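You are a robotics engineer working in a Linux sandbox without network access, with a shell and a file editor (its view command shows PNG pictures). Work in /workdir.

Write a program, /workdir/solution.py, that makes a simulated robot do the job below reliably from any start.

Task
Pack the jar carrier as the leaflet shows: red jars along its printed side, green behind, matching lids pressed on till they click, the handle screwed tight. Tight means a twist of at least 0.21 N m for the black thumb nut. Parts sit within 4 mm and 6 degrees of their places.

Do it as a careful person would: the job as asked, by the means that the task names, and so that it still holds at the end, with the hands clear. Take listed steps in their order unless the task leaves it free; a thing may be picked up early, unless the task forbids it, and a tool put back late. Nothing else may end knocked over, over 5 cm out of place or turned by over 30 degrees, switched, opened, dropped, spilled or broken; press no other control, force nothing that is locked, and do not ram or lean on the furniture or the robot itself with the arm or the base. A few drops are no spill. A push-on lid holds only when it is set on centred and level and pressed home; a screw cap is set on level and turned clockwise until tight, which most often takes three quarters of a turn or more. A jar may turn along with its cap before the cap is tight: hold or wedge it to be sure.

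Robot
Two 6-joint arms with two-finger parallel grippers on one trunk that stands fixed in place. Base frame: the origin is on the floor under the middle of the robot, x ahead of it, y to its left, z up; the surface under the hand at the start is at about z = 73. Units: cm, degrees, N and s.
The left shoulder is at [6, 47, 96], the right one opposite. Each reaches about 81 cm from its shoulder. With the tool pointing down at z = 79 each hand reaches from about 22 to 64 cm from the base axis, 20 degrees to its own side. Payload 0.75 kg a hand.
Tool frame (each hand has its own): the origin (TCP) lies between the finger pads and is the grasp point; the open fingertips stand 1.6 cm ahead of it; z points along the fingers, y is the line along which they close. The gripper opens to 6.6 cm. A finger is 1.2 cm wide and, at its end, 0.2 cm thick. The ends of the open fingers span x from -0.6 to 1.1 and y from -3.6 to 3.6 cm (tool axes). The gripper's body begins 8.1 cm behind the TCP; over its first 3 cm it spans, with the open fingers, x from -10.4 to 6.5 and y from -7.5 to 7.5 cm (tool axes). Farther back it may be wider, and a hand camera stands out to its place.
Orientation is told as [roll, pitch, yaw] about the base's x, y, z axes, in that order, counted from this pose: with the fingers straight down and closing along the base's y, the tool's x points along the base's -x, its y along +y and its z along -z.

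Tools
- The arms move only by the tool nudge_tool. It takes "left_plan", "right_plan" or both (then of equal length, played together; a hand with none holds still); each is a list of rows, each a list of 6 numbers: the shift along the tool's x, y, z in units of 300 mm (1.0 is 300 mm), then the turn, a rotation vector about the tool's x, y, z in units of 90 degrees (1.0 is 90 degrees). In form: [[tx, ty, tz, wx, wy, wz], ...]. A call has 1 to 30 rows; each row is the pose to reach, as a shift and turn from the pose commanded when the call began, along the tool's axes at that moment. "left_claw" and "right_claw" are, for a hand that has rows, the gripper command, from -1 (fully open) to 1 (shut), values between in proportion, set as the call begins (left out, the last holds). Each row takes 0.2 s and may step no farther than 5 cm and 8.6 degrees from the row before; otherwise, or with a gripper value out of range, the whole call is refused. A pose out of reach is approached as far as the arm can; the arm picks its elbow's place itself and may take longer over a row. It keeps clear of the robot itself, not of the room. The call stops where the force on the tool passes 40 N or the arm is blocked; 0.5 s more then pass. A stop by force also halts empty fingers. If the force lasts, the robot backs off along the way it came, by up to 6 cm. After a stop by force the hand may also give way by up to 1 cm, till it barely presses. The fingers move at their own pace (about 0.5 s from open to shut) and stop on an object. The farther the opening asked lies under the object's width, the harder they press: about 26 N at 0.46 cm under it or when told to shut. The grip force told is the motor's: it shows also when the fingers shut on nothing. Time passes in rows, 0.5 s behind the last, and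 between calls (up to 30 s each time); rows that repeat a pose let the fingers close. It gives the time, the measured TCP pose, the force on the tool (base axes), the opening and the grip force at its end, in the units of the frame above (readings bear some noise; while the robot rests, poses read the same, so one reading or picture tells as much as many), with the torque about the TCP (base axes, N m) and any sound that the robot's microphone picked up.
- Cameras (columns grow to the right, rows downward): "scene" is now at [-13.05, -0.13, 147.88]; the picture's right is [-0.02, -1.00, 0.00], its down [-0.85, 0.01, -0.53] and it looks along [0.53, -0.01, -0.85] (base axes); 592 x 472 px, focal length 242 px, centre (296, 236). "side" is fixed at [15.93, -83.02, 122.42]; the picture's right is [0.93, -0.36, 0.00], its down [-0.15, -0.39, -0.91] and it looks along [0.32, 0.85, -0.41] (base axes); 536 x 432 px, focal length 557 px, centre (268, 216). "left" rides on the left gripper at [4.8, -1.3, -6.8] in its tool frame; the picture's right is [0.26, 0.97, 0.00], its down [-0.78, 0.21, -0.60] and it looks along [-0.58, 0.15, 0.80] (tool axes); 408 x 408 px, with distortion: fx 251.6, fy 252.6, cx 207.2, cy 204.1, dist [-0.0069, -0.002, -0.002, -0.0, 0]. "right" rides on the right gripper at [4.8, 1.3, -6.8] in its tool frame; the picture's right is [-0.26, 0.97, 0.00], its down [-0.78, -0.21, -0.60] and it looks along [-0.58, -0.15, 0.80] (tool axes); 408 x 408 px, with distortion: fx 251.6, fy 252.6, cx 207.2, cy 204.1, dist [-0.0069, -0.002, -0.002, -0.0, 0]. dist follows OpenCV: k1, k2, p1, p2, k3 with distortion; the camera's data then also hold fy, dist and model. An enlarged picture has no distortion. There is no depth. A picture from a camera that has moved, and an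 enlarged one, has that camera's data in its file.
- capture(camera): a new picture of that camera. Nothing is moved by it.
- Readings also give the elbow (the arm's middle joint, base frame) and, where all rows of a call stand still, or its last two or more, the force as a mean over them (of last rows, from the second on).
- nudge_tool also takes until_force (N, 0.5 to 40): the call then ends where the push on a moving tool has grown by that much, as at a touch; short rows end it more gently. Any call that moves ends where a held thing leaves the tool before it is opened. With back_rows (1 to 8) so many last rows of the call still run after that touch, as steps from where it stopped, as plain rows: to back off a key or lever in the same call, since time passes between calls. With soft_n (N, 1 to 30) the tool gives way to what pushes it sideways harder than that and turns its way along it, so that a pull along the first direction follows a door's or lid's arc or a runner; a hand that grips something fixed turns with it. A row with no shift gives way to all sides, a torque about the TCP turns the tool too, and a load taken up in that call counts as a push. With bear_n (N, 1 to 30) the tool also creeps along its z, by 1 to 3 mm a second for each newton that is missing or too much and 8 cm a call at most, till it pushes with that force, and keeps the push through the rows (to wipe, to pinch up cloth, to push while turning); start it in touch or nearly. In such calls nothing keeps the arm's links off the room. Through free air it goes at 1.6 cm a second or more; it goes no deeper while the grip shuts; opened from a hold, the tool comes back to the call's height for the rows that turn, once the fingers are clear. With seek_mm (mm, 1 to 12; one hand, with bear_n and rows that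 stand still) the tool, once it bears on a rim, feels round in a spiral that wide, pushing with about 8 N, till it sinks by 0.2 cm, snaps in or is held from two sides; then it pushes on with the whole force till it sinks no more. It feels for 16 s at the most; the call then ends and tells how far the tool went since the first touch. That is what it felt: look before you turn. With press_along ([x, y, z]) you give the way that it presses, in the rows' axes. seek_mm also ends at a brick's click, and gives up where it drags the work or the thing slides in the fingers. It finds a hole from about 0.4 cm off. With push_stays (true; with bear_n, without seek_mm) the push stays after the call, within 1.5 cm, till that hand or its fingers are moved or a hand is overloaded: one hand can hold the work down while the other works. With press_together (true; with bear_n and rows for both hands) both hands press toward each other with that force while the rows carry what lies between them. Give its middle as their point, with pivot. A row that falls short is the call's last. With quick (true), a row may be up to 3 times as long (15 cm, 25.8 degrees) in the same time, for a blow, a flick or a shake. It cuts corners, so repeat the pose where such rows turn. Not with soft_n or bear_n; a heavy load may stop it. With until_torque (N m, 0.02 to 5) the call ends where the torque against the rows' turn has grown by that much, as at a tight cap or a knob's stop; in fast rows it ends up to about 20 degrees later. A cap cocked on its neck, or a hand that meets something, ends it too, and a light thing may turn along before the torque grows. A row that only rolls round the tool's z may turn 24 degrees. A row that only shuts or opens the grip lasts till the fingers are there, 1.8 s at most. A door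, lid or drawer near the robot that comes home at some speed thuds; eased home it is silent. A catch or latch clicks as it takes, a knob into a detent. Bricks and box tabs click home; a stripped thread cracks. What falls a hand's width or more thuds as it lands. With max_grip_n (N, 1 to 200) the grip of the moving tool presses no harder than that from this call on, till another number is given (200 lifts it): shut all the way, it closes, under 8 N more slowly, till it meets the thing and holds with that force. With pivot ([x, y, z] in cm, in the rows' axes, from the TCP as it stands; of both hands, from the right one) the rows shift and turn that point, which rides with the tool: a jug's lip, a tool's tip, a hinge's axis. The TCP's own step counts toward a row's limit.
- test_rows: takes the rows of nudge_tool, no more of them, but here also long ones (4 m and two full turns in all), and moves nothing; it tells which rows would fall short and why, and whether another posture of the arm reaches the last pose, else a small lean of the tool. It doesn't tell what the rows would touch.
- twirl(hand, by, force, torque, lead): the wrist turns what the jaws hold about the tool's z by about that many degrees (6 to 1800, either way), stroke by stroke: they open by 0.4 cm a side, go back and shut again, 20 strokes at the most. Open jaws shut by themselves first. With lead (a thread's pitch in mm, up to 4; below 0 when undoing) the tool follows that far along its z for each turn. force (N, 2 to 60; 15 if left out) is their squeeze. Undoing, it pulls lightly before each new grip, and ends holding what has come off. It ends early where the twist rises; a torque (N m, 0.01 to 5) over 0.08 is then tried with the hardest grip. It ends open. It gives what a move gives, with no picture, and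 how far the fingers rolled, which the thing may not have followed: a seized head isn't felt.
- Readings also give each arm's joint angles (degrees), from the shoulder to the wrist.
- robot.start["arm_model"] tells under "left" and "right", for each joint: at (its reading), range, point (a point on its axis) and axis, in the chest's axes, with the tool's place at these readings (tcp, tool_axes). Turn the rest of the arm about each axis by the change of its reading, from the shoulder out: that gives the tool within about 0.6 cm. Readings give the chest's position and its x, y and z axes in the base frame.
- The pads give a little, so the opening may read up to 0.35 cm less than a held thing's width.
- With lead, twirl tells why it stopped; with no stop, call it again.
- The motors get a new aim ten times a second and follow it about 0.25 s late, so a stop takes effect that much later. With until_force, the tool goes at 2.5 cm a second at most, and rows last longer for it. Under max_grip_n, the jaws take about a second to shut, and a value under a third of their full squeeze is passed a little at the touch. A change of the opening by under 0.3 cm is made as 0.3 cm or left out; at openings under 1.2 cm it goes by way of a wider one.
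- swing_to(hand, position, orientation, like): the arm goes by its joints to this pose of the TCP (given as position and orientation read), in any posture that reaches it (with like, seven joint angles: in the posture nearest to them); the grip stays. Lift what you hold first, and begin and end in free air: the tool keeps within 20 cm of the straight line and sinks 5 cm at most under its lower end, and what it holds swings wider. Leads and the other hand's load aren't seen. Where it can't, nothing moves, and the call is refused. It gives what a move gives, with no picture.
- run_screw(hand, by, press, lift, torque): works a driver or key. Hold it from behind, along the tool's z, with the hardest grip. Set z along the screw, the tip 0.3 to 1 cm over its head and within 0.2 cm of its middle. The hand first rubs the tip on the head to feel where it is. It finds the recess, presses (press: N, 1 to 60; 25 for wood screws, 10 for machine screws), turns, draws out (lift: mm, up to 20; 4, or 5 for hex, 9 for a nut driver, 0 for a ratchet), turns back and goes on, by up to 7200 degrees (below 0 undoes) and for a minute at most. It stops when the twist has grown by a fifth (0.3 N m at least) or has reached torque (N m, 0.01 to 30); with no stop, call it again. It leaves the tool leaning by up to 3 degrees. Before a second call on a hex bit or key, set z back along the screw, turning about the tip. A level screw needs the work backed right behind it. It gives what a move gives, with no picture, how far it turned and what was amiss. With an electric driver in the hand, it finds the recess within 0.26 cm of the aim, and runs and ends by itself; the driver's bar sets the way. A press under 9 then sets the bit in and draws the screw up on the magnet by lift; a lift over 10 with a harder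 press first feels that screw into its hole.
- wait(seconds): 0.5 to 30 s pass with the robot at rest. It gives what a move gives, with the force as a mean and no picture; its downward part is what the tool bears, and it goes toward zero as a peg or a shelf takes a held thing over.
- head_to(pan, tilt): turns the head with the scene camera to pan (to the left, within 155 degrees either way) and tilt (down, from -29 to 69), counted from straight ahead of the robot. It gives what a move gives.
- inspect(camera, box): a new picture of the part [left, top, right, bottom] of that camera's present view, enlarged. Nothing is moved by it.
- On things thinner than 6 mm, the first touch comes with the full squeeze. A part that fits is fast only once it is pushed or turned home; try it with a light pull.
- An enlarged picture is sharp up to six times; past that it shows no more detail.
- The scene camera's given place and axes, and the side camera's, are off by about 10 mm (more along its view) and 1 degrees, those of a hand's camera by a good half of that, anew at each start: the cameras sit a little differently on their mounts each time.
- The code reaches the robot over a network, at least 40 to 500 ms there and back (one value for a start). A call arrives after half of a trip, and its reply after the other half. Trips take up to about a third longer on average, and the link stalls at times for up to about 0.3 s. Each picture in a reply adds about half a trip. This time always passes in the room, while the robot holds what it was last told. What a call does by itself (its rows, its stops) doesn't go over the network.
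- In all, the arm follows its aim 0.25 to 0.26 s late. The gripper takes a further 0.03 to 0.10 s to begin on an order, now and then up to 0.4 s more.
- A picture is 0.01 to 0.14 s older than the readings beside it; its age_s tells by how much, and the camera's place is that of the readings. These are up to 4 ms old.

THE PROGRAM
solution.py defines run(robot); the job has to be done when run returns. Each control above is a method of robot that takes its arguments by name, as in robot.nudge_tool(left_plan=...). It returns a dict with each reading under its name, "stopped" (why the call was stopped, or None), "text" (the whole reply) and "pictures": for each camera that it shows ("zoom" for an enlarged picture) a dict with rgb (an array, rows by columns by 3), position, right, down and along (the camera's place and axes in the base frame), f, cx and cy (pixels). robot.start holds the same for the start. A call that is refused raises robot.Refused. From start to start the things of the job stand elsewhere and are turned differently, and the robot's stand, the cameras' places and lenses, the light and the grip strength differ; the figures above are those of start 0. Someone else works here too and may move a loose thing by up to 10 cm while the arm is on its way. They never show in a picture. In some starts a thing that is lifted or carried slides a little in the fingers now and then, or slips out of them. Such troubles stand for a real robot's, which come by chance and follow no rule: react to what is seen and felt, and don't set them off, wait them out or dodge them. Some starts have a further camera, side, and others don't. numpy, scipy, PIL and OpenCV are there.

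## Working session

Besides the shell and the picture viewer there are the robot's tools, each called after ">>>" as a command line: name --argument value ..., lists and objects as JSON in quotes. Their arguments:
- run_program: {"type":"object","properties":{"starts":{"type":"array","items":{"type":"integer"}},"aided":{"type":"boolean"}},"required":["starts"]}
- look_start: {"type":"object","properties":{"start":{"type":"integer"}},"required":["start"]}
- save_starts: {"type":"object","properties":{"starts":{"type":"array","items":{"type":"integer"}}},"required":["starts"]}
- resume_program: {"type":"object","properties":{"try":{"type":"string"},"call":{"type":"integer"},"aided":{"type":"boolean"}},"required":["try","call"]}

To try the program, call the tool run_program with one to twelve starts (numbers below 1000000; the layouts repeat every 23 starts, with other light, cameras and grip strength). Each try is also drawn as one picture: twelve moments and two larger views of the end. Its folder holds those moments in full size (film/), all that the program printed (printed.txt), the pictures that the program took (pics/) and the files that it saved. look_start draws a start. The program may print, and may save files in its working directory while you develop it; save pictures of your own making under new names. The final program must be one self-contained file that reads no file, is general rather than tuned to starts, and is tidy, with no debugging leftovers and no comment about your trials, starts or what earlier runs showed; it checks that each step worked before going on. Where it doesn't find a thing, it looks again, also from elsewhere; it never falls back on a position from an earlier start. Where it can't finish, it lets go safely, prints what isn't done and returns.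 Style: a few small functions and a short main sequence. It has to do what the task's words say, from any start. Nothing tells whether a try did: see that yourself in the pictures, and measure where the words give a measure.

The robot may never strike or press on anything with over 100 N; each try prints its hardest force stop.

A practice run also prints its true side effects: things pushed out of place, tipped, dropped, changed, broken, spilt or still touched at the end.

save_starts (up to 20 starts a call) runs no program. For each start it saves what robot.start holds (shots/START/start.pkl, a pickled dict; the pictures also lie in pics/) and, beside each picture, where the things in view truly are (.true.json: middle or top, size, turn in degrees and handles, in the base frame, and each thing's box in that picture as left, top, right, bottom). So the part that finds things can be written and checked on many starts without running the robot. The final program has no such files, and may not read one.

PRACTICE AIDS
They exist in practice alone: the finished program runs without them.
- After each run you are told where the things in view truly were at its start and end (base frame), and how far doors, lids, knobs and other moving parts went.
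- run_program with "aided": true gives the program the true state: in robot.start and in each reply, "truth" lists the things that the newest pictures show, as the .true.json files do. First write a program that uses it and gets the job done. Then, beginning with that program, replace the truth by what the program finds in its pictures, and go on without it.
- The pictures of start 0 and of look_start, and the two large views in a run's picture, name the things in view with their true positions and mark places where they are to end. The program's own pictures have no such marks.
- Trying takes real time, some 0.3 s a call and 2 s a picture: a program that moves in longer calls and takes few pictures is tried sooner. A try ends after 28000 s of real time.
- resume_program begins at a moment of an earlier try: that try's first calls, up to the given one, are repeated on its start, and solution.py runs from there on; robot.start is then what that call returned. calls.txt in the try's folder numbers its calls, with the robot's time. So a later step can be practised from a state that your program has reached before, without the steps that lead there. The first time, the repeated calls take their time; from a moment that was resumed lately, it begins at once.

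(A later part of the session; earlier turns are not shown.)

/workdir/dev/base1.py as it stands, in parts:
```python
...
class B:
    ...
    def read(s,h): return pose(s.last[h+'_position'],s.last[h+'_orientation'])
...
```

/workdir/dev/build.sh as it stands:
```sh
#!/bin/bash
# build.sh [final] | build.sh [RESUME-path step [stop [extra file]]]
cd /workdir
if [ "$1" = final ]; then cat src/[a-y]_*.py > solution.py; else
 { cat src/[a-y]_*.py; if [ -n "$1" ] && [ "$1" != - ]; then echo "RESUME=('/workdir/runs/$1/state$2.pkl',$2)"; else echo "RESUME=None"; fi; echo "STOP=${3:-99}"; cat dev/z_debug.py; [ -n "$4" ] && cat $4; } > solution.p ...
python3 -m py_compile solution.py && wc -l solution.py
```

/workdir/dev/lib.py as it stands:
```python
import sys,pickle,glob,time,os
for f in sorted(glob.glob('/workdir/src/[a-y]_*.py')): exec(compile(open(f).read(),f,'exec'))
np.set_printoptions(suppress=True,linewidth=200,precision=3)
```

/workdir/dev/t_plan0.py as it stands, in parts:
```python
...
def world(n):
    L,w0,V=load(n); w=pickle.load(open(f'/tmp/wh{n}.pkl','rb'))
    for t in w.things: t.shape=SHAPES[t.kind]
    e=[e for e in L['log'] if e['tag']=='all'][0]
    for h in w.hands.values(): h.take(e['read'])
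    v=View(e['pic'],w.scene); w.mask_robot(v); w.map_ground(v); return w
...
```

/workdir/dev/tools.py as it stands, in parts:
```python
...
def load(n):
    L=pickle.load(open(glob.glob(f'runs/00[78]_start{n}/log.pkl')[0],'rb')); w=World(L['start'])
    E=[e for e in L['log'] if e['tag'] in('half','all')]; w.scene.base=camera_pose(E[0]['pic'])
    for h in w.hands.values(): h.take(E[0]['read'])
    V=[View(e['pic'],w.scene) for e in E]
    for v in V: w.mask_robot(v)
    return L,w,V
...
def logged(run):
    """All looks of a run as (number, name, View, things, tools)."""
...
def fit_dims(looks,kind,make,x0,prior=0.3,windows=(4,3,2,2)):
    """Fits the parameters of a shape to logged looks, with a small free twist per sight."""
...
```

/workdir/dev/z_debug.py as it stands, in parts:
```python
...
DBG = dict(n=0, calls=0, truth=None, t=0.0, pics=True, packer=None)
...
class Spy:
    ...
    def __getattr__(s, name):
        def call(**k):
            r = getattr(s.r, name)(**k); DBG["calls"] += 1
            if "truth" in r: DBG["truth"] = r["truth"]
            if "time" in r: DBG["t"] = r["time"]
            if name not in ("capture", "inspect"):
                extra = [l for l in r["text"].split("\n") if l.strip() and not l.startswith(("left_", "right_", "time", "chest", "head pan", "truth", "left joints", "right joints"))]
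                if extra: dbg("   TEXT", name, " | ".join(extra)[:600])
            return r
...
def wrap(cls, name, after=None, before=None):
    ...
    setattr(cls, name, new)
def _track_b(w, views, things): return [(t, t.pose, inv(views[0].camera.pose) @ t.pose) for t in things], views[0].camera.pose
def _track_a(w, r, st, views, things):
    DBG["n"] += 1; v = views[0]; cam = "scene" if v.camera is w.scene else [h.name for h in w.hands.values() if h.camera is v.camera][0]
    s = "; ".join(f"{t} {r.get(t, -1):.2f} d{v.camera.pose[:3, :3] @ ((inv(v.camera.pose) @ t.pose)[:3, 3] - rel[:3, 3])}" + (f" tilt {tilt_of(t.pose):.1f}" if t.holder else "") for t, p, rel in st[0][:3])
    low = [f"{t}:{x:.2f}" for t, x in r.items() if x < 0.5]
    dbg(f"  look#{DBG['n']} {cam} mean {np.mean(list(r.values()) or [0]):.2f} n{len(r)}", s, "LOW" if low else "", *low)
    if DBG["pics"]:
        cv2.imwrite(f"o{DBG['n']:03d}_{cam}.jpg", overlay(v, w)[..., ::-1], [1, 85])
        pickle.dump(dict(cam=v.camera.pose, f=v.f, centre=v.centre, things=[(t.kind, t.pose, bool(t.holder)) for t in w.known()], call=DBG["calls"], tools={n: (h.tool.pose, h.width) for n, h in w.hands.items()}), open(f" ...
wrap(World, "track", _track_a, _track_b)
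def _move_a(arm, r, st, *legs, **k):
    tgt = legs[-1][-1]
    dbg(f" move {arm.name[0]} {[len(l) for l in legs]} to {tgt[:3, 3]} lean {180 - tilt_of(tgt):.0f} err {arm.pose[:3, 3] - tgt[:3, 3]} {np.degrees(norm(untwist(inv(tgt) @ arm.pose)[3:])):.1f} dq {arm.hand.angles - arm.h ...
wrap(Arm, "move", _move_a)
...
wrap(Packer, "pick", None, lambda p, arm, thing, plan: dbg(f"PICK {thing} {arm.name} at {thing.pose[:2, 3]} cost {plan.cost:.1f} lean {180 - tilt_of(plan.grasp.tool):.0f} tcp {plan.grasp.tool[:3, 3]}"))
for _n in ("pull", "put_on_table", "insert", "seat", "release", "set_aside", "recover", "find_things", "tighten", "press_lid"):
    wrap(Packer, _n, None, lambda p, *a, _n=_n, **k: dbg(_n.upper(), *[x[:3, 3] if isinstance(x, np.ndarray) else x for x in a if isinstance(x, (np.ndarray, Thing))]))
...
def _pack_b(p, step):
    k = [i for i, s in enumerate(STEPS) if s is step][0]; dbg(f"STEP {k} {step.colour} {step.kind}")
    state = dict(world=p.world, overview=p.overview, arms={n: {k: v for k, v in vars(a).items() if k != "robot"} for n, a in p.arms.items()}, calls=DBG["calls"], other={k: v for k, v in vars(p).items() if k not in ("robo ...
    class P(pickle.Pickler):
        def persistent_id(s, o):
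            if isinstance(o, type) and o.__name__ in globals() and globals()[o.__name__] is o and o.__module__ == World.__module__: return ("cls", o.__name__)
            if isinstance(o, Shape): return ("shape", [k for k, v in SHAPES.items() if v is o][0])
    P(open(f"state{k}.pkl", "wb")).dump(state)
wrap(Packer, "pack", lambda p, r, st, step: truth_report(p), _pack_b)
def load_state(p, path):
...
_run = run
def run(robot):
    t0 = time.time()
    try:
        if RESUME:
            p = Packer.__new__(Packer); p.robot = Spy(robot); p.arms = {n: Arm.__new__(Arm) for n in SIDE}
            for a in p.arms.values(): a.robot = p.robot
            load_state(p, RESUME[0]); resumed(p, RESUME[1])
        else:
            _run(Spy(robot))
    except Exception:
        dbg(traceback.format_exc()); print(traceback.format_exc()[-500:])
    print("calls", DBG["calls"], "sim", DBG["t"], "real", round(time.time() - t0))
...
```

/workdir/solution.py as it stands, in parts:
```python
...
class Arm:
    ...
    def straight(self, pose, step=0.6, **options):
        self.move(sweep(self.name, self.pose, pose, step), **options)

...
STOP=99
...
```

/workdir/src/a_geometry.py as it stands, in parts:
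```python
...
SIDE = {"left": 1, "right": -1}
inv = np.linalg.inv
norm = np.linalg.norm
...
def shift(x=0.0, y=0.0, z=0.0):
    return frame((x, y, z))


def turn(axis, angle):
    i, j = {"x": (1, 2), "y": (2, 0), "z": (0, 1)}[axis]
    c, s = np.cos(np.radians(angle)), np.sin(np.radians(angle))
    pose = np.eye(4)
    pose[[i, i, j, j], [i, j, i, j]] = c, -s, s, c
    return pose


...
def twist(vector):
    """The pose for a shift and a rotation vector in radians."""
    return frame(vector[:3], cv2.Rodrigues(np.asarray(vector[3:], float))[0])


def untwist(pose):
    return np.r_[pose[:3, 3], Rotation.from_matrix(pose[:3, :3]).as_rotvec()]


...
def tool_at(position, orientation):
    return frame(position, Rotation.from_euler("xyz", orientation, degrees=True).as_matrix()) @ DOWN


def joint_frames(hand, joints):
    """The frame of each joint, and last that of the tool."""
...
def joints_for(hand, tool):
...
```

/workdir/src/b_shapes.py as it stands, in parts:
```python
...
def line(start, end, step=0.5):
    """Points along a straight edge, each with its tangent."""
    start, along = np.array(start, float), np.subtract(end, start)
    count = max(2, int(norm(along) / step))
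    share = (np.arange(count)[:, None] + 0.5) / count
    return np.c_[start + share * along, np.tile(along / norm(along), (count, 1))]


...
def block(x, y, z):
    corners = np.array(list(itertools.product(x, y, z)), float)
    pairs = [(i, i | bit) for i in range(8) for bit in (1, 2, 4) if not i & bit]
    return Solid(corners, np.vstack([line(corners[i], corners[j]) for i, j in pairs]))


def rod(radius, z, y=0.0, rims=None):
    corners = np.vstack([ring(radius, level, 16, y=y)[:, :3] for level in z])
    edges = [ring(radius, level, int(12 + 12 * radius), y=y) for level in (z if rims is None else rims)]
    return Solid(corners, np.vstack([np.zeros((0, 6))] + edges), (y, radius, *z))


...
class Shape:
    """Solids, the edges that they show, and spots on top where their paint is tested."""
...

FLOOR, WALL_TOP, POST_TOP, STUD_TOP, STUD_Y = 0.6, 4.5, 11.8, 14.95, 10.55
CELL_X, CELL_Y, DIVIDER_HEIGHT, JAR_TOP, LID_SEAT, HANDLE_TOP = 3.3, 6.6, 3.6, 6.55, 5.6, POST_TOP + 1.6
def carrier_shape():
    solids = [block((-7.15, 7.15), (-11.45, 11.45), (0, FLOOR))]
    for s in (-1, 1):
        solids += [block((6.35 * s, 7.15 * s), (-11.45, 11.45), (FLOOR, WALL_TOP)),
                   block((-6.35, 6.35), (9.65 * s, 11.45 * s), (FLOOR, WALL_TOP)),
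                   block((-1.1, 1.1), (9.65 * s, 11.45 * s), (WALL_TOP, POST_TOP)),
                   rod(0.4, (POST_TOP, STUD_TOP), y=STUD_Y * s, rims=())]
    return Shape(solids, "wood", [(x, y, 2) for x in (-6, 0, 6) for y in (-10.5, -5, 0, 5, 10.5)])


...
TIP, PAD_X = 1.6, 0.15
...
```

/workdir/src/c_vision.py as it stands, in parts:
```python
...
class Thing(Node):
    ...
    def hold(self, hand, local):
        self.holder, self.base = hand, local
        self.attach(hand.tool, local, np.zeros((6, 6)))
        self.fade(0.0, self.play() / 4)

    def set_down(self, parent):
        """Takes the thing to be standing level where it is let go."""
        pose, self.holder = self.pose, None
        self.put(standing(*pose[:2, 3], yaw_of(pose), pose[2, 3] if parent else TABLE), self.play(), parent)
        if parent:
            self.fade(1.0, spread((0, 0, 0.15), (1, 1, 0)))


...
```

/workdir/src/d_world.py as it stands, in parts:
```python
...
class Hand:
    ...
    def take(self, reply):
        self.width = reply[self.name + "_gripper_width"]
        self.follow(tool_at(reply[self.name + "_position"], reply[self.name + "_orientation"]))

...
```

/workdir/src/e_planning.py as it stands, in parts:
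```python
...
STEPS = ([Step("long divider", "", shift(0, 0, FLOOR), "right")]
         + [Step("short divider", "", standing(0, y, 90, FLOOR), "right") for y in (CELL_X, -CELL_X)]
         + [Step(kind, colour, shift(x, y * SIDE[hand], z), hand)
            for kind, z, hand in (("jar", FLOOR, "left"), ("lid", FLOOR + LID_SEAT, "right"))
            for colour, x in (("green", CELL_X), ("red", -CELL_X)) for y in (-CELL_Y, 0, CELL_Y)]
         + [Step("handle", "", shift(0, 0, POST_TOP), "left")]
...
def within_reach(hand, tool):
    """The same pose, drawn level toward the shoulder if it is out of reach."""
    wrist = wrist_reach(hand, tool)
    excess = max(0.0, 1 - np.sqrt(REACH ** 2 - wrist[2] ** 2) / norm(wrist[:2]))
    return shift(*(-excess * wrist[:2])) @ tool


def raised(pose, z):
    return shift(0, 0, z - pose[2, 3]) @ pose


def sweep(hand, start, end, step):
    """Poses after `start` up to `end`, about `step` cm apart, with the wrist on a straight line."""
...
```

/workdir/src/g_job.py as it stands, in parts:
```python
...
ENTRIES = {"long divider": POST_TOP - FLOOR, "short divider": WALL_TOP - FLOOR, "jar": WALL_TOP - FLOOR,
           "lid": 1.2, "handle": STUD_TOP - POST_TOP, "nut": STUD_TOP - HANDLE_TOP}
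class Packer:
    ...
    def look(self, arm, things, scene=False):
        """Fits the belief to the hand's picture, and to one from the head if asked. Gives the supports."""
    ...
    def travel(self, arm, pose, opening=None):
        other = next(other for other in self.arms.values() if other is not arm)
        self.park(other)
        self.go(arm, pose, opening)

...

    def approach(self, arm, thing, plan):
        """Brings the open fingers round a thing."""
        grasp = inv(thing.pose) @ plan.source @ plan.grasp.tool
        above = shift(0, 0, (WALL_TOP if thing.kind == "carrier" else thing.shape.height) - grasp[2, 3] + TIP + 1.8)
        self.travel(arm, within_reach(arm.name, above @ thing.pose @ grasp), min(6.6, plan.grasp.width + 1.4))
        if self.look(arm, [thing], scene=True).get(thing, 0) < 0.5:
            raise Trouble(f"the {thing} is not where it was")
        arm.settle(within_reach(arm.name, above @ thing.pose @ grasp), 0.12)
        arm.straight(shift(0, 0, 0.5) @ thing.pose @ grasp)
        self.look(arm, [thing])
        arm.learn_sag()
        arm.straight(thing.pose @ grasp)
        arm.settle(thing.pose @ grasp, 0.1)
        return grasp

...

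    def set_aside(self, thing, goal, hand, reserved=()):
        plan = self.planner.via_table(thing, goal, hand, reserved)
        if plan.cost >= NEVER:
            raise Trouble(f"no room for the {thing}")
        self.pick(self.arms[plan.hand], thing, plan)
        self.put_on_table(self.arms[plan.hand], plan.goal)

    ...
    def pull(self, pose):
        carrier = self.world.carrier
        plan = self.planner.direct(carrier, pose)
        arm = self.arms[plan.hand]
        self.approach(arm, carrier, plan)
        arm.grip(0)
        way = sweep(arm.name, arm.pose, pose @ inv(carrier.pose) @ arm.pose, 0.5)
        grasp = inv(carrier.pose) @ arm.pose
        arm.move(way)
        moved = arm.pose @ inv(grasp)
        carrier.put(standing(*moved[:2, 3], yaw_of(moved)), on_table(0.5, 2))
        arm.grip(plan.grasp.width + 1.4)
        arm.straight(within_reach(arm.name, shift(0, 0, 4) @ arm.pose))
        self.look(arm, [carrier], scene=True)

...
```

```bash
cd /workdir; grep "TRUE" runs/009_start9/log.txt | cut -c1-150; cat > /tmp/a.py <<'E'
exec(open('dev/tools.py').read())
L=logged('009_start10')[:28]+logged('009_start9')[:28]
def make(x):
    hx,hy,ix,iy,fl,wt,px,p0,p1,pt,sr,sy=x
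    solids = [block((-hx,hx), (-hy,hy), (0, fl))]
    for s in (-1, 1):
        solids += [block((ix * s, hx * s), (-hy,hy), (fl, wt)), block((-ix,ix), (iy * s, hy * s), (fl, wt)),
                   block((-px,px), (p0 * s, p1 * s), (wt, pt)), rod(sr, (pt, 15), y=sy * s, rims=())]
    return Shape(solids, "wood", [(0,0,2)])
print(fit_dims(L,'carrier',make,[7.15,11.45,6.35,9.65,.8,4.5,1.1,9.85,11.42,11.8,.4,10.6],windows=(3,2,2)))
for kind,half,notches,up in (('long divider',9.55,(3.3,),1),('short divider',6.25,(),0)):
  def make(x):
    t,h,H,nw,ny=x
    marks=[line((a,y+s,1.8 if up else 0.6),(a,y+s,3.0 if up else 1.8),0.3) for a in(-t,t) for y in ((-ny,ny) if up else (0,)) for s in (-nw,nw)]
    return Shape([block((-t,t),(-h,h),(0,H))],'wood',[(0,0,1)],marks)
  print(kind,fit_dims(logged('009_start10')+logged('009_start9'),kind,make,[.25,half,3.6,.3,3.3],windows=(3,2,2)))
E
time python3 /tmp/a.py; python3 - <<'E'
import json,glob
for t in json.load(open(sorted(glob.glob('/workdir/shots/0/*scene*.true.json')+glob.glob('/workdir/shots/0/pics/*scene*.true.json'))[0])): print(t)
E
```

```text
 105  157.9    TRUE carrier [44.1, 3.2, 80.5] 5.0 believed [43.58  2.79] 4.5
 105  157.9    TRUE long divider [0.22 0.18 4.5 ] yaw -1.0 tilt 12 [73.8, 81.2]
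 162  241.7    TRUE carrier [44.7, 4.0, 80.5] 5.0 believed [43.75  3.08] 4.7
 162  241.7    TRUE long divider [0.11 0.09 4.5 ] yaw 0.0 tilt 12 [73.8, 81.2]
 162  241.7    TRUE short divider [0.19 3.3  5.1 ] yaw -86.0 tilt 12 [76.0, 80.2]
 205  308.4    TRUE carrier [44.7, 3.7, 80.5] 5.0 believed [44.24  3.79] 5.0
 205  308.4    TRUE long divider [ 0.  -0.   4.5] yaw 0.0 tilt 12 [73.8, 81.2]
 205  308.4    TRUE short divider [ 0.02 -3.21  3.7 ] yaw -77.0 tilt 12 [74.9, 78.6]
 205  308.4    TRUE short divider [-0.02  3.21  5.1 ] yaw -87.0 tilt 12 [76.0, 80.2]
(array([ 7.133, 11.451,  6.348,  9.663,  0.783,  4.497,  1.126,  9.878, 11.446, 11.738,  0.368, 10.556]), array([0.005, 0.005, 0.005, 0.004, 0.009, 0.007, 0.005, 0.005, 0.006, 0.013, 0.004, 0.007]), 51)
long divider (array([0.253, 9.55 , 3.589, 0.305, 3.303]), array([0.002, 0.008, 0.013, 0.005, 0.008]), 35)
short divider (array([0.251, 6.249, 3.588, 0.297, 3.3  ]), array([0.001, 0.005, 0.012, 0.008, 0.3  ]), 60)
time_s
things
real	0m14.454s
user	0m17.384s
sys	0m1.030s
```

```bash
cd /workdir; python3 - <<'E'
import re
p='src/b_shapes.py'; s=open(p).read()
s=s.replace("FLOOR, WALL_TOP, POST_TOP, STUD_TOP, STUD_Y = 0.6, 4.5, 11.8, 14.95, 10.55","FLOOR, WALL_TOP, POST_TOP, STUD_TOP, STUD_Y = 0.8, 4.5, 11.8, 15.0, 10.55")
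s=s.replace("block((-1.1, 1.1), (9.65 * s, 11.45 * s), (WALL_TOP, POST_TOP))","block((-1.1, 1.1), (9.86 * s, 11.45 * s), (WALL_TOP, POST_TOP))")
s=s.replace("rod(0.4, (POST_TOP, STUD_TOP)","rod(0.38, (POST_TOP, STUD_TOP)")
open(p,'w').write(s)
E
cat > src/f_arm.py <<'E'

# ---------------------------------------------------------------- moving an arm

SAG = np.array([0.0, -1.3, -0.6, 0.0, 0.0, 0.0])
FRICTION = np.array([0.22, 0.72, 0.35, 0.1, 0.05, 0.25])
LEARNING = np.array([0.8, 0.8, 0.8, 0.35, 0.35, 0.35])
PARKS = {hand: ([30, 38 * side, 100], [0, -40, -62 * side]) for hand, side in SIDE.items()}


class Trouble(Exception):
    """Something did not go as planned."""


class Arm:
    """Brings the tool to true poses, leading each joint's command by its sag and friction."""

    def __init__(self, robot, hand):
        self.robot, self.hand, self.name = robot, hand, hand.name
        self.sag, self.drag, self.command = SAG.copy(), np.zeros(6), hand.read
        self.parked, self.load, self.reply = False, None, robot.start

    @property
    def pose(self):
        return self.hand.tool.pose

    def reading(self, name):
        return self.reply[f"{self.name}_{name}"]

    def call(self, tool, **arguments):
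        self.reply = getattr(self.robot, tool)(**arguments)
        self.hand.take(self.reply)
        return self.reply

    def swing_to_park(self):
        position, orientation = PARKS[self.name]
        self.call("swing_to", hand=self.name, position=position, orientation=orientation)
        self.command, self.sag, self.drag, self.parked = tool_at(position, orientation), SAG.copy(), np.zeros(6), True

    def commands_for(self, poses):
        commands, turned = [], self.hand.angles
        for angles in map(self.hand.angles_for, poses):
            moving = np.abs(angles - turned) > 0.08
            self.drag, turned = np.where(moving, np.sign(angles - turned), self.drag), np.where(moving, angles, turned)
            command = joint_frames(self.name, angles + self.sag + FRICTION * self.drag)[-1]
            last = commands[-1] if commands else self.command
            change = untwist(inv(last) @ command)
            count = int(max(norm(change[:3]) / 4.8, np.degrees(norm(change[3:])) / 8.2)) + 1
            commands += [last @ twist(change * (k + 1) / count) for k in range(count)]
        return commands

    def send(self, commands, opening=None, **options):
        """Plays the commands, in as many calls as it takes. Tells why it stopped, if it did."""
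        if opening is not None:
            options[self.name + "_claw"] = float(np.clip(1 - opening / 3.3, -1, 1))
        for first in range(0, len(commands), 30):
            chunk = commands[first:first + 30]
            rows = [(untwist(inv(self.command) @ command) / np.repeat((30, np.pi / 2), 3)).tolist() for command in chunk]
            self.call("nudge_tool", **{self.name + "_plan": rows}, **options)
            self.command, self.parked = chunk[-1], False
            if self.reply["stopped"] or "bear_n" in options:
                self.lose_command()
            if self.reply["stopped"]:
                break
        return self.reply["stopped"]

    def lose_command(self):
        """After a call that moved the command by itself, it is taken to be where the joints would rest."""
        self.drag = np.zeros(6)
        self.command = joint_frames(self.name, self.hand.angles + self.sag)[-1]

    def move(self, *legs, opening=None, free=True):
        """Goes along legs of poses, with a short halt after each. In free air it learns how the joints sag."""
        stopped = self.send(self.commands_for([pose for leg in legs for pose in leg + leg[-1:]]), opening)
        if stopped:
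            raise Trouble(stopped)
        if free:
            lead = joints_for(self.name, self.command) - self.hand.angles
            self.sag += LEARNING * (lead - FRICTION * self.drag - self.sag)

    def through(self, *poses, step=0.5, **options):
        """Goes slowly from pose to pose."""
        poses = [within_reach(self.name, pose) for pose in poses]
        self.move(*(sweep(self.name, a, b, step) for a, b in zip([self.pose] + poses, poses)), **options)

    def lower(self, pose, **options):
        """Comes onto a pose from straight above, so that friction always acts on the joints alike."""
        self.through(raised(pose, max(self.pose[2, 3] - 0.3, pose[2, 3] + 0.5)), pose, **options)

    def miss(self, pose, lever=3.0):
        """How far sideways the tool is from a pose, with its turn counted at so many cm."""
        return np.hypot(norm(pose[:2, 3] - self.pose[:2, 3]), lever * norm(untwist(inv(pose) @ self.pose)[3:]))

    def grip(self, opening):
        self.send([self.command] * 3, opening)
E
python3 - <<'E'
p='/workdir/src/g_job.py'; s=open(p).read()
a=s.index("    def approach(self"); b=s.index("    def set_aside(")
s=s[:a]+'''    def hover(self, arm, target, things, tolerance, lever=3.0):
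        """Brings the tool onto the pose that `target` gives, as exactly as the pictures tell."""
        for _ in range(4):
            arm.lower(target())
            self.look(arm, things)
            if arm.miss(target(), lever) < tolerance:
                break

    def approach(self, arm, thing, plan):
        """Brings the open fingers round a thing."""
        grasp = inv(thing.pose) @ plan.source @ plan.grasp.tool
        clear = (WALL_TOP if thing.kind == "carrier" else thing.shape.height) - grasp[2, 3] + TIP

        def target(height):
            return within_reach(arm.name, shift(0, 0, height) @ thing.pose @ grasp)

        self.travel(arm, target(clear + 2.0), min(6.6, plan.grasp.width + 1.4))
        if self.look(arm, [thing], scene=True).get(thing, 0) < 0.5:
            raise Trouble(f"the {thing} is not where it was")
        self.hover(arm, lambda: target(clear + 0.4), [thing], 0.18)
        arm.lower(target(0), free=False)
        return grasp

    def pick(self, arm, thing, plan):
        grasp = self.approach(arm, thing, plan)
        x, _, z, _, pitch, _ = untwist(inv(arm.pose) @ thing.pose @ grasp)
        arm.grip(0)
        if abs(arm.hand.width + 0.15 - plan.grasp.width) > 0.5:
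            raise Trouble(f"the fingers did not close on the {thing}")
        thing.hold(arm.hand, twist((x, 0, z, 0, pitch, 0)) @ inv(grasp))
        arm.load = thing

    def release(self, arm, parent):
        thing, arm.load = arm.load, None
        thing.set_down(parent)
        arm.grip(min(6.6, arm.hand.width + 1.0))
        rise = thing.pose[2, 3] + thing.shape.height + TIP + 1.5 - arm.pose[2, 3]
        arm.through(shift(0, 0, min(rise, 5.5)) @ arm.pose, step=0.8)
        return self.look(arm, [thing], scene=True).get(thing, 0)

    def tool_for(self, arm, goal, height=0.0):
        """The tool's pose that puts the load so high over the goal."""
        return within_reach(arm.name, shift(0, 0, height) @ goal @ inv(arm.load.local))

    def put_on_table(self, arm, goal):
        self.travel(arm, self.tool_for(arm, goal, 2.0))
        self.look(arm, [arm.load], scene=True)
        arm.lower(self.tool_for(arm, goal, -0.15), free=False)
        self.release(arm, None)

    def insert(self, arm, base, place):
        thing = arm.load
        height = ENTRIES[thing.kind]
        self.travel(arm, self.tool_for(arm, base.pose @ place, height + 2.5))
        self.look(arm, [thing, base], scene=True)
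        if "divider" in thing.kind:
            for rim in (POST_TOP, WALL_TOP) if thing.kind == "long divider" else (WALL_TOP,):
                self.tip_in(arm, place, rim - FLOOR)
        else:
            self.hover(arm, lambda: self.tool_for(arm, base.pose @ place, height + 0.5), [thing, base], 0.15)
        self.seat(arm, base, place)
        self.release(arm, base)

    def tip_in(self, arm, place, rim):
        """Brings a divider past a rim one end after the other, each held off from its side."""
        thing, carrier = arm.load, self.world.carrier
        slant = np.degrees(0.62 / thing.shape.radius)

        def target(along, height, angle):
            return self.tool_for(arm, carrier.pose @ place @ shift(0, along, rim + height) @ turn("x", angle))

        self.hover(arm, lambda: target(0.15, 1.15, slant), [thing, carrier], 0.18, 6.0)
        arm.through(target(0.2, 0, slant), target(-0.2, -0.1, slant), target(-0.2, -0.7, 0), step=0.3, free=False)
        if arm.pose[2, 3] - target(-0.2, -0.7, 0)[2, 3] > 0.45:
            raise Trouble(f"the {thing} caught on a rim")

    def seat(self, arm, base, place):
        arm.through(self.tool_for(arm, base.pose @ place, -0.2), step=0.4, free=False)
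        if arm.pose[2, 3] - self.tool_for(arm, base.pose @ place)[2, 3] > 0.4:
            raise Trouble(f"the {arm.load} did not go home")

'''+s[b:]
s=s.replace("arm.move(way)","arm.move(way, free=False)").replace("arm.straight(within_reach(arm.name, shift(0, 0, 4) @ arm.pose))","arm.through(shift(0, 0, 4) @ arm.pose, step=0.8)")
open(p,'w').write(s)
p='/workdir/dev/z_debug.py'; s=open(p).read()
s=s.replace('''            if "truth" in r''','''            if name in ("capture", "inspect"): DBG["pic"] = DBG.get("pic", -1) + 1; list(r["pictures"].values())[0]["n"] = DBG["pic"]
            if "truth" in r''')
s=s.replace('''call=DBG["calls"], tools''','''call=DBG["calls"], pic=v.n, tools''')
s=s.replace('''def _track_b''','''wrap(View, "__init__", lambda v, r, st, picture, camera: setattr(v, "n", picture.get("n")))
def _track_b''')
s=s.replace('''drag {arm.drag.astype(int)} F''','''F''')
s=s.replace('"tighten", "press_lid"','"tighten", "press_lid", "tip_in"')
s=s.replace('''            _run(Spy(robot))''','''            globals()["STEPS_"] = STEPS; _run(Spy(robot))''')
s=s.replace('''    state = dict(world''','''    state = dict(world''').replace('''    P(open(f"state{k}.pkl", "wb")).dump(state)''','''    P(open(f"state{k}.pkl", "wb")).dump(state)
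    if k >= STOP: raise SystemError("STOP")''')
open(p,'w').write(s)
E
cat runs/009_start10/calls.txt | head -30 | cut -c1-150; dev/build.sh - 0 9
```

```text
1 1.2 s head_to
2 3.8 s swing_to
3 6.5 s swing_to
4 6.6 s capture
5 6.9 s inspect
6 7.2 s inspect
7 7.5 s inspect
8 16.4 s capture
9 18.1 s capture
10 25.9 s nudge_tool
11 26.1 s inspect
12 26.5 s capture
13 28.6 s nudge_tool
14 29.7 s nudge_tool
15 30.8 s nudge_tool
16 31.9 s nudge_tool
17 32.9 s nudge_tool
18 35.5 s nudge_tool
19 35.6 s capture
20 37.6 s nudge_tool
21 38.7 s nudge_tool
22 39.8 s nudge_tool
23 40.9 s nudge_tool
24 42.4 s nudge_tool
25 45.5 s nudge_tool
26 45.7 s capture
27 47.4 s nudge_tool
28 48.5 s nudge_tool
29 49.6 s nudge_tool
30 50.7 s nudge_tool
1609 solution.py
```

>>> run_program --starts '[10,9,3,1]' --aided true

```text
start 10: the program ran to its end; ended at 326 s after 165 calls; force stops 0; side effects: pc carrier is still touched; pc crunchy0 is still touched; picture: runs/011_start10/film.png
truly, at the start (base frame, cm): jar carrier middle [54.3, -1.5, 80.5], turned -91.0 degrees; long divider middle [45.0, -28.3, 75.4], turned -91.0 degrees; short divider middle [38.0, -28.1, 75.4], turned -91.0 degrees; short divider middle [41.5, -28.2, 75.4], turned -91.0 degrees; smooth paste jar middle [40.0, 3.4, 76.4], turned -57.0 degrees; smooth paste jar middle [50.4, 16.6, 76.4], turned 114.0 degrees; smooth paste jar middle [60.5, 14.6, 76.4], turned -95.0 degrees; crunchy paste jar middle [39.9, 23.9, 76.4], turned -95.0 degrees; crunchy paste jar middle [50.4, 25.7, 76.4], turned -91.0 degrees; crunchy paste jar middle [63.1, 25.2, 76.4], turned 177.0 degrees; carrier handle middle [53.0, 31.5, 73.8], turned 0.0 degrees; red jar lid middle [55.5, -17.5, 73.7],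 turned -91.0 degrees; red jar lid middle [51.9, -27.2, 73.7], turned -92.0 degrees; red jar lid middle [51.9, -35.7, 73.7], turned -100.0 degrees; green jar lid middle [62.5, -18.3, 73.7], turned -90.0 degrees; green jar lid middle [60.6, -26.9, 73.7], turned -88.0 degrees
truly, at the end (base frame, cm): jar carrier middle [43.3, -1.4, 80.5], turned -92.0 degrees; long divider middle [43.3, -1.5, 75.6], turned -93.0 degrees; short divider middle [43.1, -4.8, 75.6], turned 177.0 degrees; short divider middle [43.5, 1.9, 75.6], turned 177.0 degrees; smooth paste jar middle [41.1, 17.1, 76.4], turned -102.0 degrees; smooth paste jar middle [50.4, 16.6, 76.4], turned 114.0 degrees; smooth paste jar middle [60.5, 14.6, 76.4], turned -95.0 degrees; crunchy paste jar middle [47.4, 4.6, 78.1], turned -127.0 degrees; crunchy paste jar middle [46.8, -1.7, 77.2], turned -138.0 degrees; crunchy paste jar middle [46.5, -8.3, 77.2], turned 114.0 degrees; carrier handle middle [53.0, 31.5, 73.8], turned 0.0 degrees; red jar lid middle [55.5, -17.5, 73.7], turned -91.0 degrees; red jar lid middle [51.9, -27.2, 73.7], turned -92.0 degrees; red jar lid middle [51.9, -35.7, 73.7], turned -100.0 degrees; green jar lid middle [62.5, -18.3, 73.7], turned -90.0 degrees; green jar lid middle [60.6, -26.9, 73.7], turned -88.0 degrees
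 **k)
  File "solution.py", line 1500, in pack
    self.insert(arm, base, place)
    ~~~~~~~~~~~^^^^^^^^^^^^^^^^^^
  File "solution.py", line 1547, in new
    r = old(self, *a, **k)
  File "solution.py", line 1409, in insert
    self.seat(arm, base, place)
    ~~~~~~~~~^^^^^^^^^^^^^^^^^^
  File "solution.py", line 1547, in new
    r = old(self, *a, **k)
  File "solution.py", line 1428, in seat
    raise Trouble(f"the {arm.load} did not go home")
<run_path>.Trouble: the green jar did not go home

calls 165 sim 326.3 real 440

start 9: the program ran to its end; ended at 186 s after 93 calls; force stops 0; side effects: pc cross1 is still touched; picture: runs/011_start9/film.png
truly, at the start (base frame, cm): jar carrier middle [52.0, 5.2, 80.5], turned -90.0 degrees; long divider middle [42.6, -22.9, 75.4], turned -98.0 degrees; short divider middle [35.6, -21.9, 75.4], turned -98.0 degrees; short divider middle [39.1, -22.4, 75.4], turned -98.0 degrees; smooth paste jar middle [38.3, 22.0, 76.4], turned -118.0 degrees; smooth paste jar middle [53.6, 21.5, 76.4], turned -80.0 degrees; smooth paste jar middle [60.8, 20.8, 76.4], turned -92.0 degrees; crunchy paste jar middle [43.9, 30.7, 76.4], turned -104.0 degrees; crunchy paste jar middle [52.8, 30.9, 76.4], turned -97.0 degrees; crunchy paste jar middle [63.1, 29.1, 76.4], turned -94.0 degrees; carrier handle middle [53.0, 36.5, 73.8], turned 0.0 degrees; red jar lid middle [50.5, -12.6, 73.7], turned -76.0 degrees; red jar lid middle [55.6, -21.1, 73.7], turned -90.0 degrees; red jar lid middle [51.6, -31.6, 73.7], turned -69.0 degrees; green jar lid middle [61.7, -12.7, 73.7], turned -110.0 degrees; green jar lid middle [62.5, -21.4, 73.7], turned -91.0 degrees
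truly, at the end (base frame, cm): jar carrier middle [44.4, 3.0, 80.5], turned -85.0 degrees; long divider middle [44.4, 3.1, 75.6], turned -85.0 degrees; short divider middle [35.4, -21.9, 75.4], turned -99.0 degrees; short divider middle [44.1, 6.3, 76.2], turned -176.0 degrees; smooth paste jar middle [36.4, 16.3, 76.4], turned -125.0 degrees; smooth paste jar middle [53.6, 21.5, 76.4], turned -80.0 degrees; smooth paste jar middle [60.8, 20.8, 76.4], turned -92.0 degrees; crunchy paste jar middle [43.9, 30.7, 76.4], turned -104.0 degrees; crunchy paste jar middle [52.8, 30.9, 76.4], turned -97.0 degrees; crunchy paste jar middle [63.1, 29.1, 76.4], turned -94.0 degrees; carrier handle middle [53.0, 36.5, 73.8], turned 0.0 degrees; red jar lid middle [50.5, -12.6, 73.7], turned -76.0 degrees; red jar lid middle [55.6, -21.1, 73.7], turned -90.0 degrees; red jar lid middle [51.6, -31.6, 73.7], turned -69.0 degrees; green jar lid middle [61.7, -12.7, 73.7], turned -110.0 degrees; green jar lid middle [62.5, -21.4, 73.7], turned -91.0 degrees
)
  File "solution.py", line 1500, in pack
    self.insert(arm, base, place)
    ~~~~~~~~~~~^^^^^^^^^^^^^^^^^^
  File "solution.py", line 1547, in new
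    r = old(self, *a, **k)
  File "solution.py", line 1409, in insert
    self.seat(arm, base, place)
    ~~~~~~~~~^^^^^^^^^^^^^^^^^^
  File "solution.py", line 1547, in new
    r = old(self, *a, **k)
  File "solution.py", line 1428, in seat
    raise Trouble(f"the {arm.load} did not go home")
<run_path>.Trouble: the short divider did not go home

calls 93 sim 185.7 real 266

start 3: the program ran to its end; ended at 348 s after 171 calls; force stops 0; side effects: pc crunchy1 is still touched; picture: runs/011_start3/film.png
truly, at the start (base frame, cm): jar carrier middle [56.4, -6.3, 80.5], turned -93.0 degrees; long divider middle [43.7, -33.0, 75.4], turned -85.0 degrees; short divider middle [36.8, -33.6, 75.4], turned -85.0 degrees; short divider middle [40.3, -33.3, 75.4], turned -85.0 degrees; smooth paste jar middle [40.4, 11.9, 76.4], turned -96.0 degrees; smooth paste jar middle [41.1, 2.2, 76.4], turned 90.0 degrees; smooth paste jar middle [50.0, 10.5, 76.4], turned -105.0 degrees; crunchy paste jar middle [45.9, 19.4, 76.4], turned -95.0 degrees; crunchy paste jar middle [59.2, 11.0, 76.4], turned -58.0 degrees; crunchy paste jar middle [70.5, 19.0, 76.4], turned -98.0 degrees; carrier handle middle [48.0, 25.2, 73.8], turned 0.0 degrees; red jar lid middle [55.1, -22.9, 73.7], turned -76.0 degrees; red jar lid middle [50.7, -31.6, 73.7], turned -93.0 degrees; red jar lid middle [53.5, -39.1, 73.7], turned -88.0 degrees; green jar lid middle [62.5, -23.3, 73.7], turned -90.0 degrees; green jar lid middle [58.1, -31.2, 73.7], turned -97.0 degrees
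truly, at the end (base frame, cm): jar carrier middle [42.8, -4.2, 80.5], turned -97.0 degrees; long divider middle [42.8, -4.3, 75.6], turned -97.0 degrees; short divider middle [42.5, -7.5, 75.6], turned -180.0 degrees; short divider middle [43.2, -1.0, 75.6], turned 173.0 degrees; smooth paste jar middle [40.4, 11.9, 76.4], turned -96.0 degrees; smooth paste jar middle [52.3, 20.2, 76.4], turned 75.0 degrees; smooth paste jar middle [50.0, 10.5, 76.4], turned -105.0 degrees; crunchy paste jar middle [45.1, 19.1, 76.4], turned -99.0 degrees; crunchy paste jar middle [46.6, -5.8, 80.8], turned -125.0 degrees; crunchy paste jar middle [44.9, -10.5, 77.2], turned -166.0 degrees; carrier handle middle [48.0, 25.2, 73.8], turned 0.0 degrees; red jar lid middle [55.1, -22.9, 73.7], turned -76.0 degrees; red jar lid middle [50.7, -31.6, 73.7], turned -93.0 degrees; red jar lid middle [53.5, -39.1, 73.7], turned -88.0 degrees; green jar lid middle [62.5, -23.3, 73.7], turned -90.0 degrees; green jar lid middle [58.1, -31.2, 73.7], turned -97.0 degrees
 **k)
  File "solution.py", line 1500, in pack
    self.insert(arm, base, place)
    ~~~~~~~~~~~^^^^^^^^^^^^^^^^^^
  File "solution.py", line 1547, in new
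    r = old(self, *a, **k)
  File "solution.py", line 1409, in insert
    self.seat(arm, base, place)
    ~~~~~~~~~^^^^^^^^^^^^^^^^^^
  File "solution.py", line 1547, in new
    r = old(self, *a, **k)
  File "solution.py", line 1428, in seat
    raise Trouble(f"the {arm.load} did not go home")
<run_path>.Trouble: the green jar did not go home

calls 171 sim 347.7 real 498

start 1: the program ran to its end; ended at 184 s after 85 calls; force stops 0; side effects: pc long is still touched; picture: runs/011_start1/film.png
truly, at the start (base frame, cm): jar carrier middle [57.3, 3.9, 80.5], turned -91.0 degrees; long divider middle [42.0, -23.2, 75.4], turned -86.0 degrees; short divider middle [35.0, -23.7, 75.4], turned -86.0 degrees; short divider middle [38.5, -23.4, 75.4], turned -86.0 degrees; smooth paste jar middle [41.4, 16.2, 76.4], turned -115.0 degrees; smooth paste jar middle [52.3, 20.3, 76.4], turned -95.0 degrees; smooth paste jar middle [63.6, 20.7, 76.4], turned -98.0 degrees; crunchy paste jar middle [41.7, 27.9, 76.4], turned -123.0 degrees; crunchy paste jar middle [51.0, 28.9, 76.4], turned -82.0 degrees; crunchy paste jar middle [69.2, 30.1, 76.4], turned -73.0 degrees; carrier handle middle [51.0, 34.9, 73.8], turned 2.0 degrees; red jar lid middle [52.2, -13.1, 73.7], turned -83.0 degrees; red jar lid middle [49.5, -20.3, 73.7], turned -87.0 degrees; red jar lid middle [53.8, -27.6, 73.7], turned -89.0 degrees; green jar lid middle [63.0, -13.2, 73.7], turned 24.0 degrees; green jar lid middle [65.8, -22.4, 73.7], turned -100.0 degrees
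truly, at the end (base frame, cm): jar carrier middle [43.3, 0.9, 80.5], turned -75.0 degrees; long divider middle [43.3, 0.7, 79.2], turned -75.0 degrees; short divider middle [34.9, -23.7, 75.4], turned -86.0 degrees; short divider middle [38.4, -23.5, 75.4], turned -86.0 degrees; smooth paste jar middle [41.4, 16.2, 76.4], turned -115.0 degrees; smooth paste jar middle [52.3, 20.3, 76.4], turned -95.0 degrees; smooth paste jar middle [63.6, 20.7, 76.4], turned -98.0 degrees; crunchy paste jar middle [41.7, 27.9, 76.4], turned -123.0 degrees; crunchy paste jar middle [51.0, 28.9, 76.4], turned -82.0 degrees; crunchy paste jar middle [69.2, 30.1, 76.4], turned -73.0 degrees; carrier handle middle [51.0, 34.9, 73.8], turned 2.0 degrees; red jar lid middle [52.2, -13.1, 73.7], turned -83.0 degrees; red jar lid middle [49.5, -20.3, 73.7], turned -87.0 degrees; red jar lid middle [53.8, -27.6, 73.7], turned -89.0 degrees; green jar lid middle [63.0, -13.2, 73.7], turned 24.0 degrees; green jar lid middle [65.8, -22.4, 73.7], turned -100.0 degrees
on.py", line 1500, in pack
    self.insert(arm, base, place)
    ~~~~~~~~~~~^^^^^^^^^^^^^^^^^^
  File "solution.py", line 1547, in new
    r = old(self, *a, **k)
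  File "solution.py", line 1406, in insert
    self.tip_in(arm, place, rim - FLOOR)
    ~~~~~~~~~~~^^^^^^^^^^^^^^^^^^^^^^^^^
  File "solution.py", line 1547, in new
    r = old(self, *a, **k)
  File "solution.py", line 1423, in tip_in
    raise Trouble(f"the {thing} caught on a rim")
<run_path>.Trouble: the long divider caught on a rim

calls 85 sim 184.4 real 254
```

```bash
cd /workdir; tail -42 runs/011_start1/log.txt | head -24 | cut -c1-220; echo; tail -36 runs/011_start9/log.txt | head -18| cut -c1-220
```

```text
  70  145.7  grip r (0,) w 0.39 f 31.4 F [1.2, 0.2, 3.4]
  70  145.7 INSERT carrier [ 0.03 -0.    0.8 ]
  71  151.0  move r [7, 10, 2] to [43.13  1.15 90.92] lean 15 err [-0.42  0.31 -0.4 ] 0.5 dq [ 0.6   0.39 -0.06 -0.34 -0.05  0.51] F [-2.6, -2.9, -0.5] w 0.39
  72  151.0   look#30 scene mean 0.86 n9 long divider 0.97 d[-0.14 -0.08 -0.03] tilt 0.9; carrier 0.86 d[-0.02  0.    0.01] LOW green jar:0.48
  73  151.0   look#31 right mean 0.79 n4 long divider -1.00 d[0.01 0.03 0.01] tilt 0.6; carrier 0.90 d[0.08 0.04 0.  ] 
  73  151.0 TIP_IN [ 0.03 -0.    0.8 ]
  74  155.3  move r [5, 2] to [43.16  1.12 89.64] lean 19 err [ 0.27 -0.26 -0.25] 0.4 dq [-0.3  -0.03  0.5  -0.15 -0.4  -0.11] F [5.2, 5.9, -0.7] w 0.39
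  75  155.3   look#32 right mean 0.76 n4 long divider -1.00 d[ 0.01 -0.02 -0.01] tilt 3.2; carrier 0.86 d[-0.02  0.03 -0.01] 
  76  158.4  move r [2, 2] to [43.14  1.13 89.65] lean 19 err [0.19 0.06 0.5 ] 0.6 dq [-0.17 -0.1  -0.67  0.21  0.26  0.04] F [3.6, 5.0, 0.7] w 0.39
  77  158.4   look#33 right mean 0.77 n4 long divider -1.00 d[-0.01  0.02 -0.02] tilt 4.6; carrier 0.90 d[ 0.04 -0.02  0.01] 
  78  163.8  move r [6, 2, 7] to [43.18  1.02 87.77] lean 15 err [-0.09 -0.13 -0.32] 0.5 dq [-0.08 -0.04  0.69  0.22 -0.23  0.  ] F [-4.5, -5.8, -0.3] w 0.39
  78  163.8 TIP_IN [ 0.03 -0.    0.8 ]
  79  167.8  move r [4, 10] to [43.15  1.13 82.37] lean 19 err [-0.04 -0.1  -0.35] 0.6 dq [-0.07  0.57 -0.5   0.05  0.57 -0.23] F [-1.0, -0.8, 1.0] w 0.39
  80  167.8   look#34 right mean 0.58 n3 long divider -1.00 d[ 0.01  0.01 -0.02] tilt 3.2; carrier 0.73 d[ 0.03 -0.08  0.03] LOW green jar:0.38
  81  172.8  move r [2, 2] to [43.21  1.11 82.39] lean 19 err [-0.13 -0.09 -0.31] 0.3 dq [ 0.   -0.11  0.83  0.17 -0.57 -0.05] F [1.1, 1.5, 0.9] w 0.39
  82  172.8   look#35 right mean 0.62 n3 long divider -1.00 d[ 0.    0.01 -0.  ] tilt 3.8; carrier 0.74 d[ 0.   -0.01 -0.03] LOW green jar:0.47
  83  177.4  move r [2, 2] to [43.26  1.14 82.39] lean 19 err [-0.03 -0.17 -0.22] 0.4 dq [-0.01 -0.01  0.39 -0.25 -0.1   0.23] F [-1.2, -1.2, 0.3] w 0.39
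  84  177.4   look#36 right mean 0.61 n3 long divider -1.00 d[-0.    0.01  0.  ] tilt 3.6; carrier 0.71 d[0.02 0.01 0.01] LOW green jar:0.38
  85  184.4  move r [4, 2, 7] to [43.34  1.06 80.48] lean 15 err [-0.02  0.14  0.5 ] 0.6 dq [ 0.11 -0.73  0.52  0.01 -0.4  -0.05] F [-5.3, -4.9, -0.1] w 0.39
  85  184.4 Traceback (most recent call last):
  File "solution.py", line 1603, in run
    globals()["STEPS_"] = STEPS; _run(Spy(robot))
                                 ~~~~^^^^^^^^^^^^
  File "solution.py", line 1510, in run

  84  162.5  grip r (0,) w 0.41 f 32.8 F [0.6, 0.1, 4.4]
  84  162.5 INSERT carrier [-0.01  3.3   0.8 ]
  85  169.1  move r [7, 14, 5] to [41.44  5.75 83.54] lean 21 err [-0.39 -0.06 -0.46] 1.0 dq [ 0.14  0.35 -0.03  0.53  0.52 -0.07] F [-4.5, -7.4, 0.6] w 0.41
  86  169.1   look#37 scene mean 0.81 n7 short divider -1.00 d[-0.1   0.1  -0.05] tilt 1.0; carrier 0.93 d[0.01 0.02 0.  ] LOW red jar:0.22
  87  169.1   look#38 right mean 0.65 n3 short divider 0.95 d[ 0.02 -0.01 -0.  ] tilt 1.1; carrier -1.00 d[0.06 0.01 0.  ] LOW red jar:0.14
  87  169.1 TIP_IN [-0.01  3.3   0.8 ]
  88  174.7  move r [7, 2] to [41.32  5.78 82.  ] lean 27 err [ 0.06 -0.21 -0.52] 0.8 dq [-0.16  0.69 -0.5   0.22  0.5   0.13] F [-0.4, -2.9, 0.0] w 0.41
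  89  174.7   look#39 right mean 0.68 n3 short divider 0.90 d[ 0.03 -0.01 -0.01] tilt 5.8; carrier -1.00 d[-0.03 -0.01  0.  ] LOW red jar:0.28
  90  177.6  move r [3, 2] to [41.29  5.77 82.03] lean 27 err [0.   0.11 0.03] 0.3 dq [-0.01 -0.04  0.03  0.13 -0.31 -0.01] F [1.4, 2.5, 1.0] w 0.41
  91  177.6   look#40 right mean 0.74 n3 short divider 0.94 d[ 0.01 -0.01 -0.02] tilt 5.7; carrier -1.00 d[0.03 0.01 0.  ] LOW red jar:0.45
  92  183.0  move r [4, 2, 10] to [41.3   5.79 80.43] lean 21 err [0.04 0.1  0.21] 0.5 dq [ 0.08 -0.28  0.25 -0.28 -0.34  0.26] F [-3.6, -6.7, -0.8] w 0.41
  92  183.0 SEAT carrier [-0.01  3.3   0.8 ]
  93  185.7  move r [9] to [41.5   5.81 77.23] lean 21 err [0.12 0.28 1.15] 1.3 dq [ 0.07 -1.18  0.32 -0.19 -0.16  0.6 ] F [-3.0, -5.4, 2.4] w 0.41
  93  185.7 Traceback (most recent call last):
  File "solution.py", line 1603, in run
    globals()["STEPS_"] = STEPS; _run(Spy(robot))
                                 ~~~~^^^^^^^^^^^^
  File "solution.py", line 1510, in run
```

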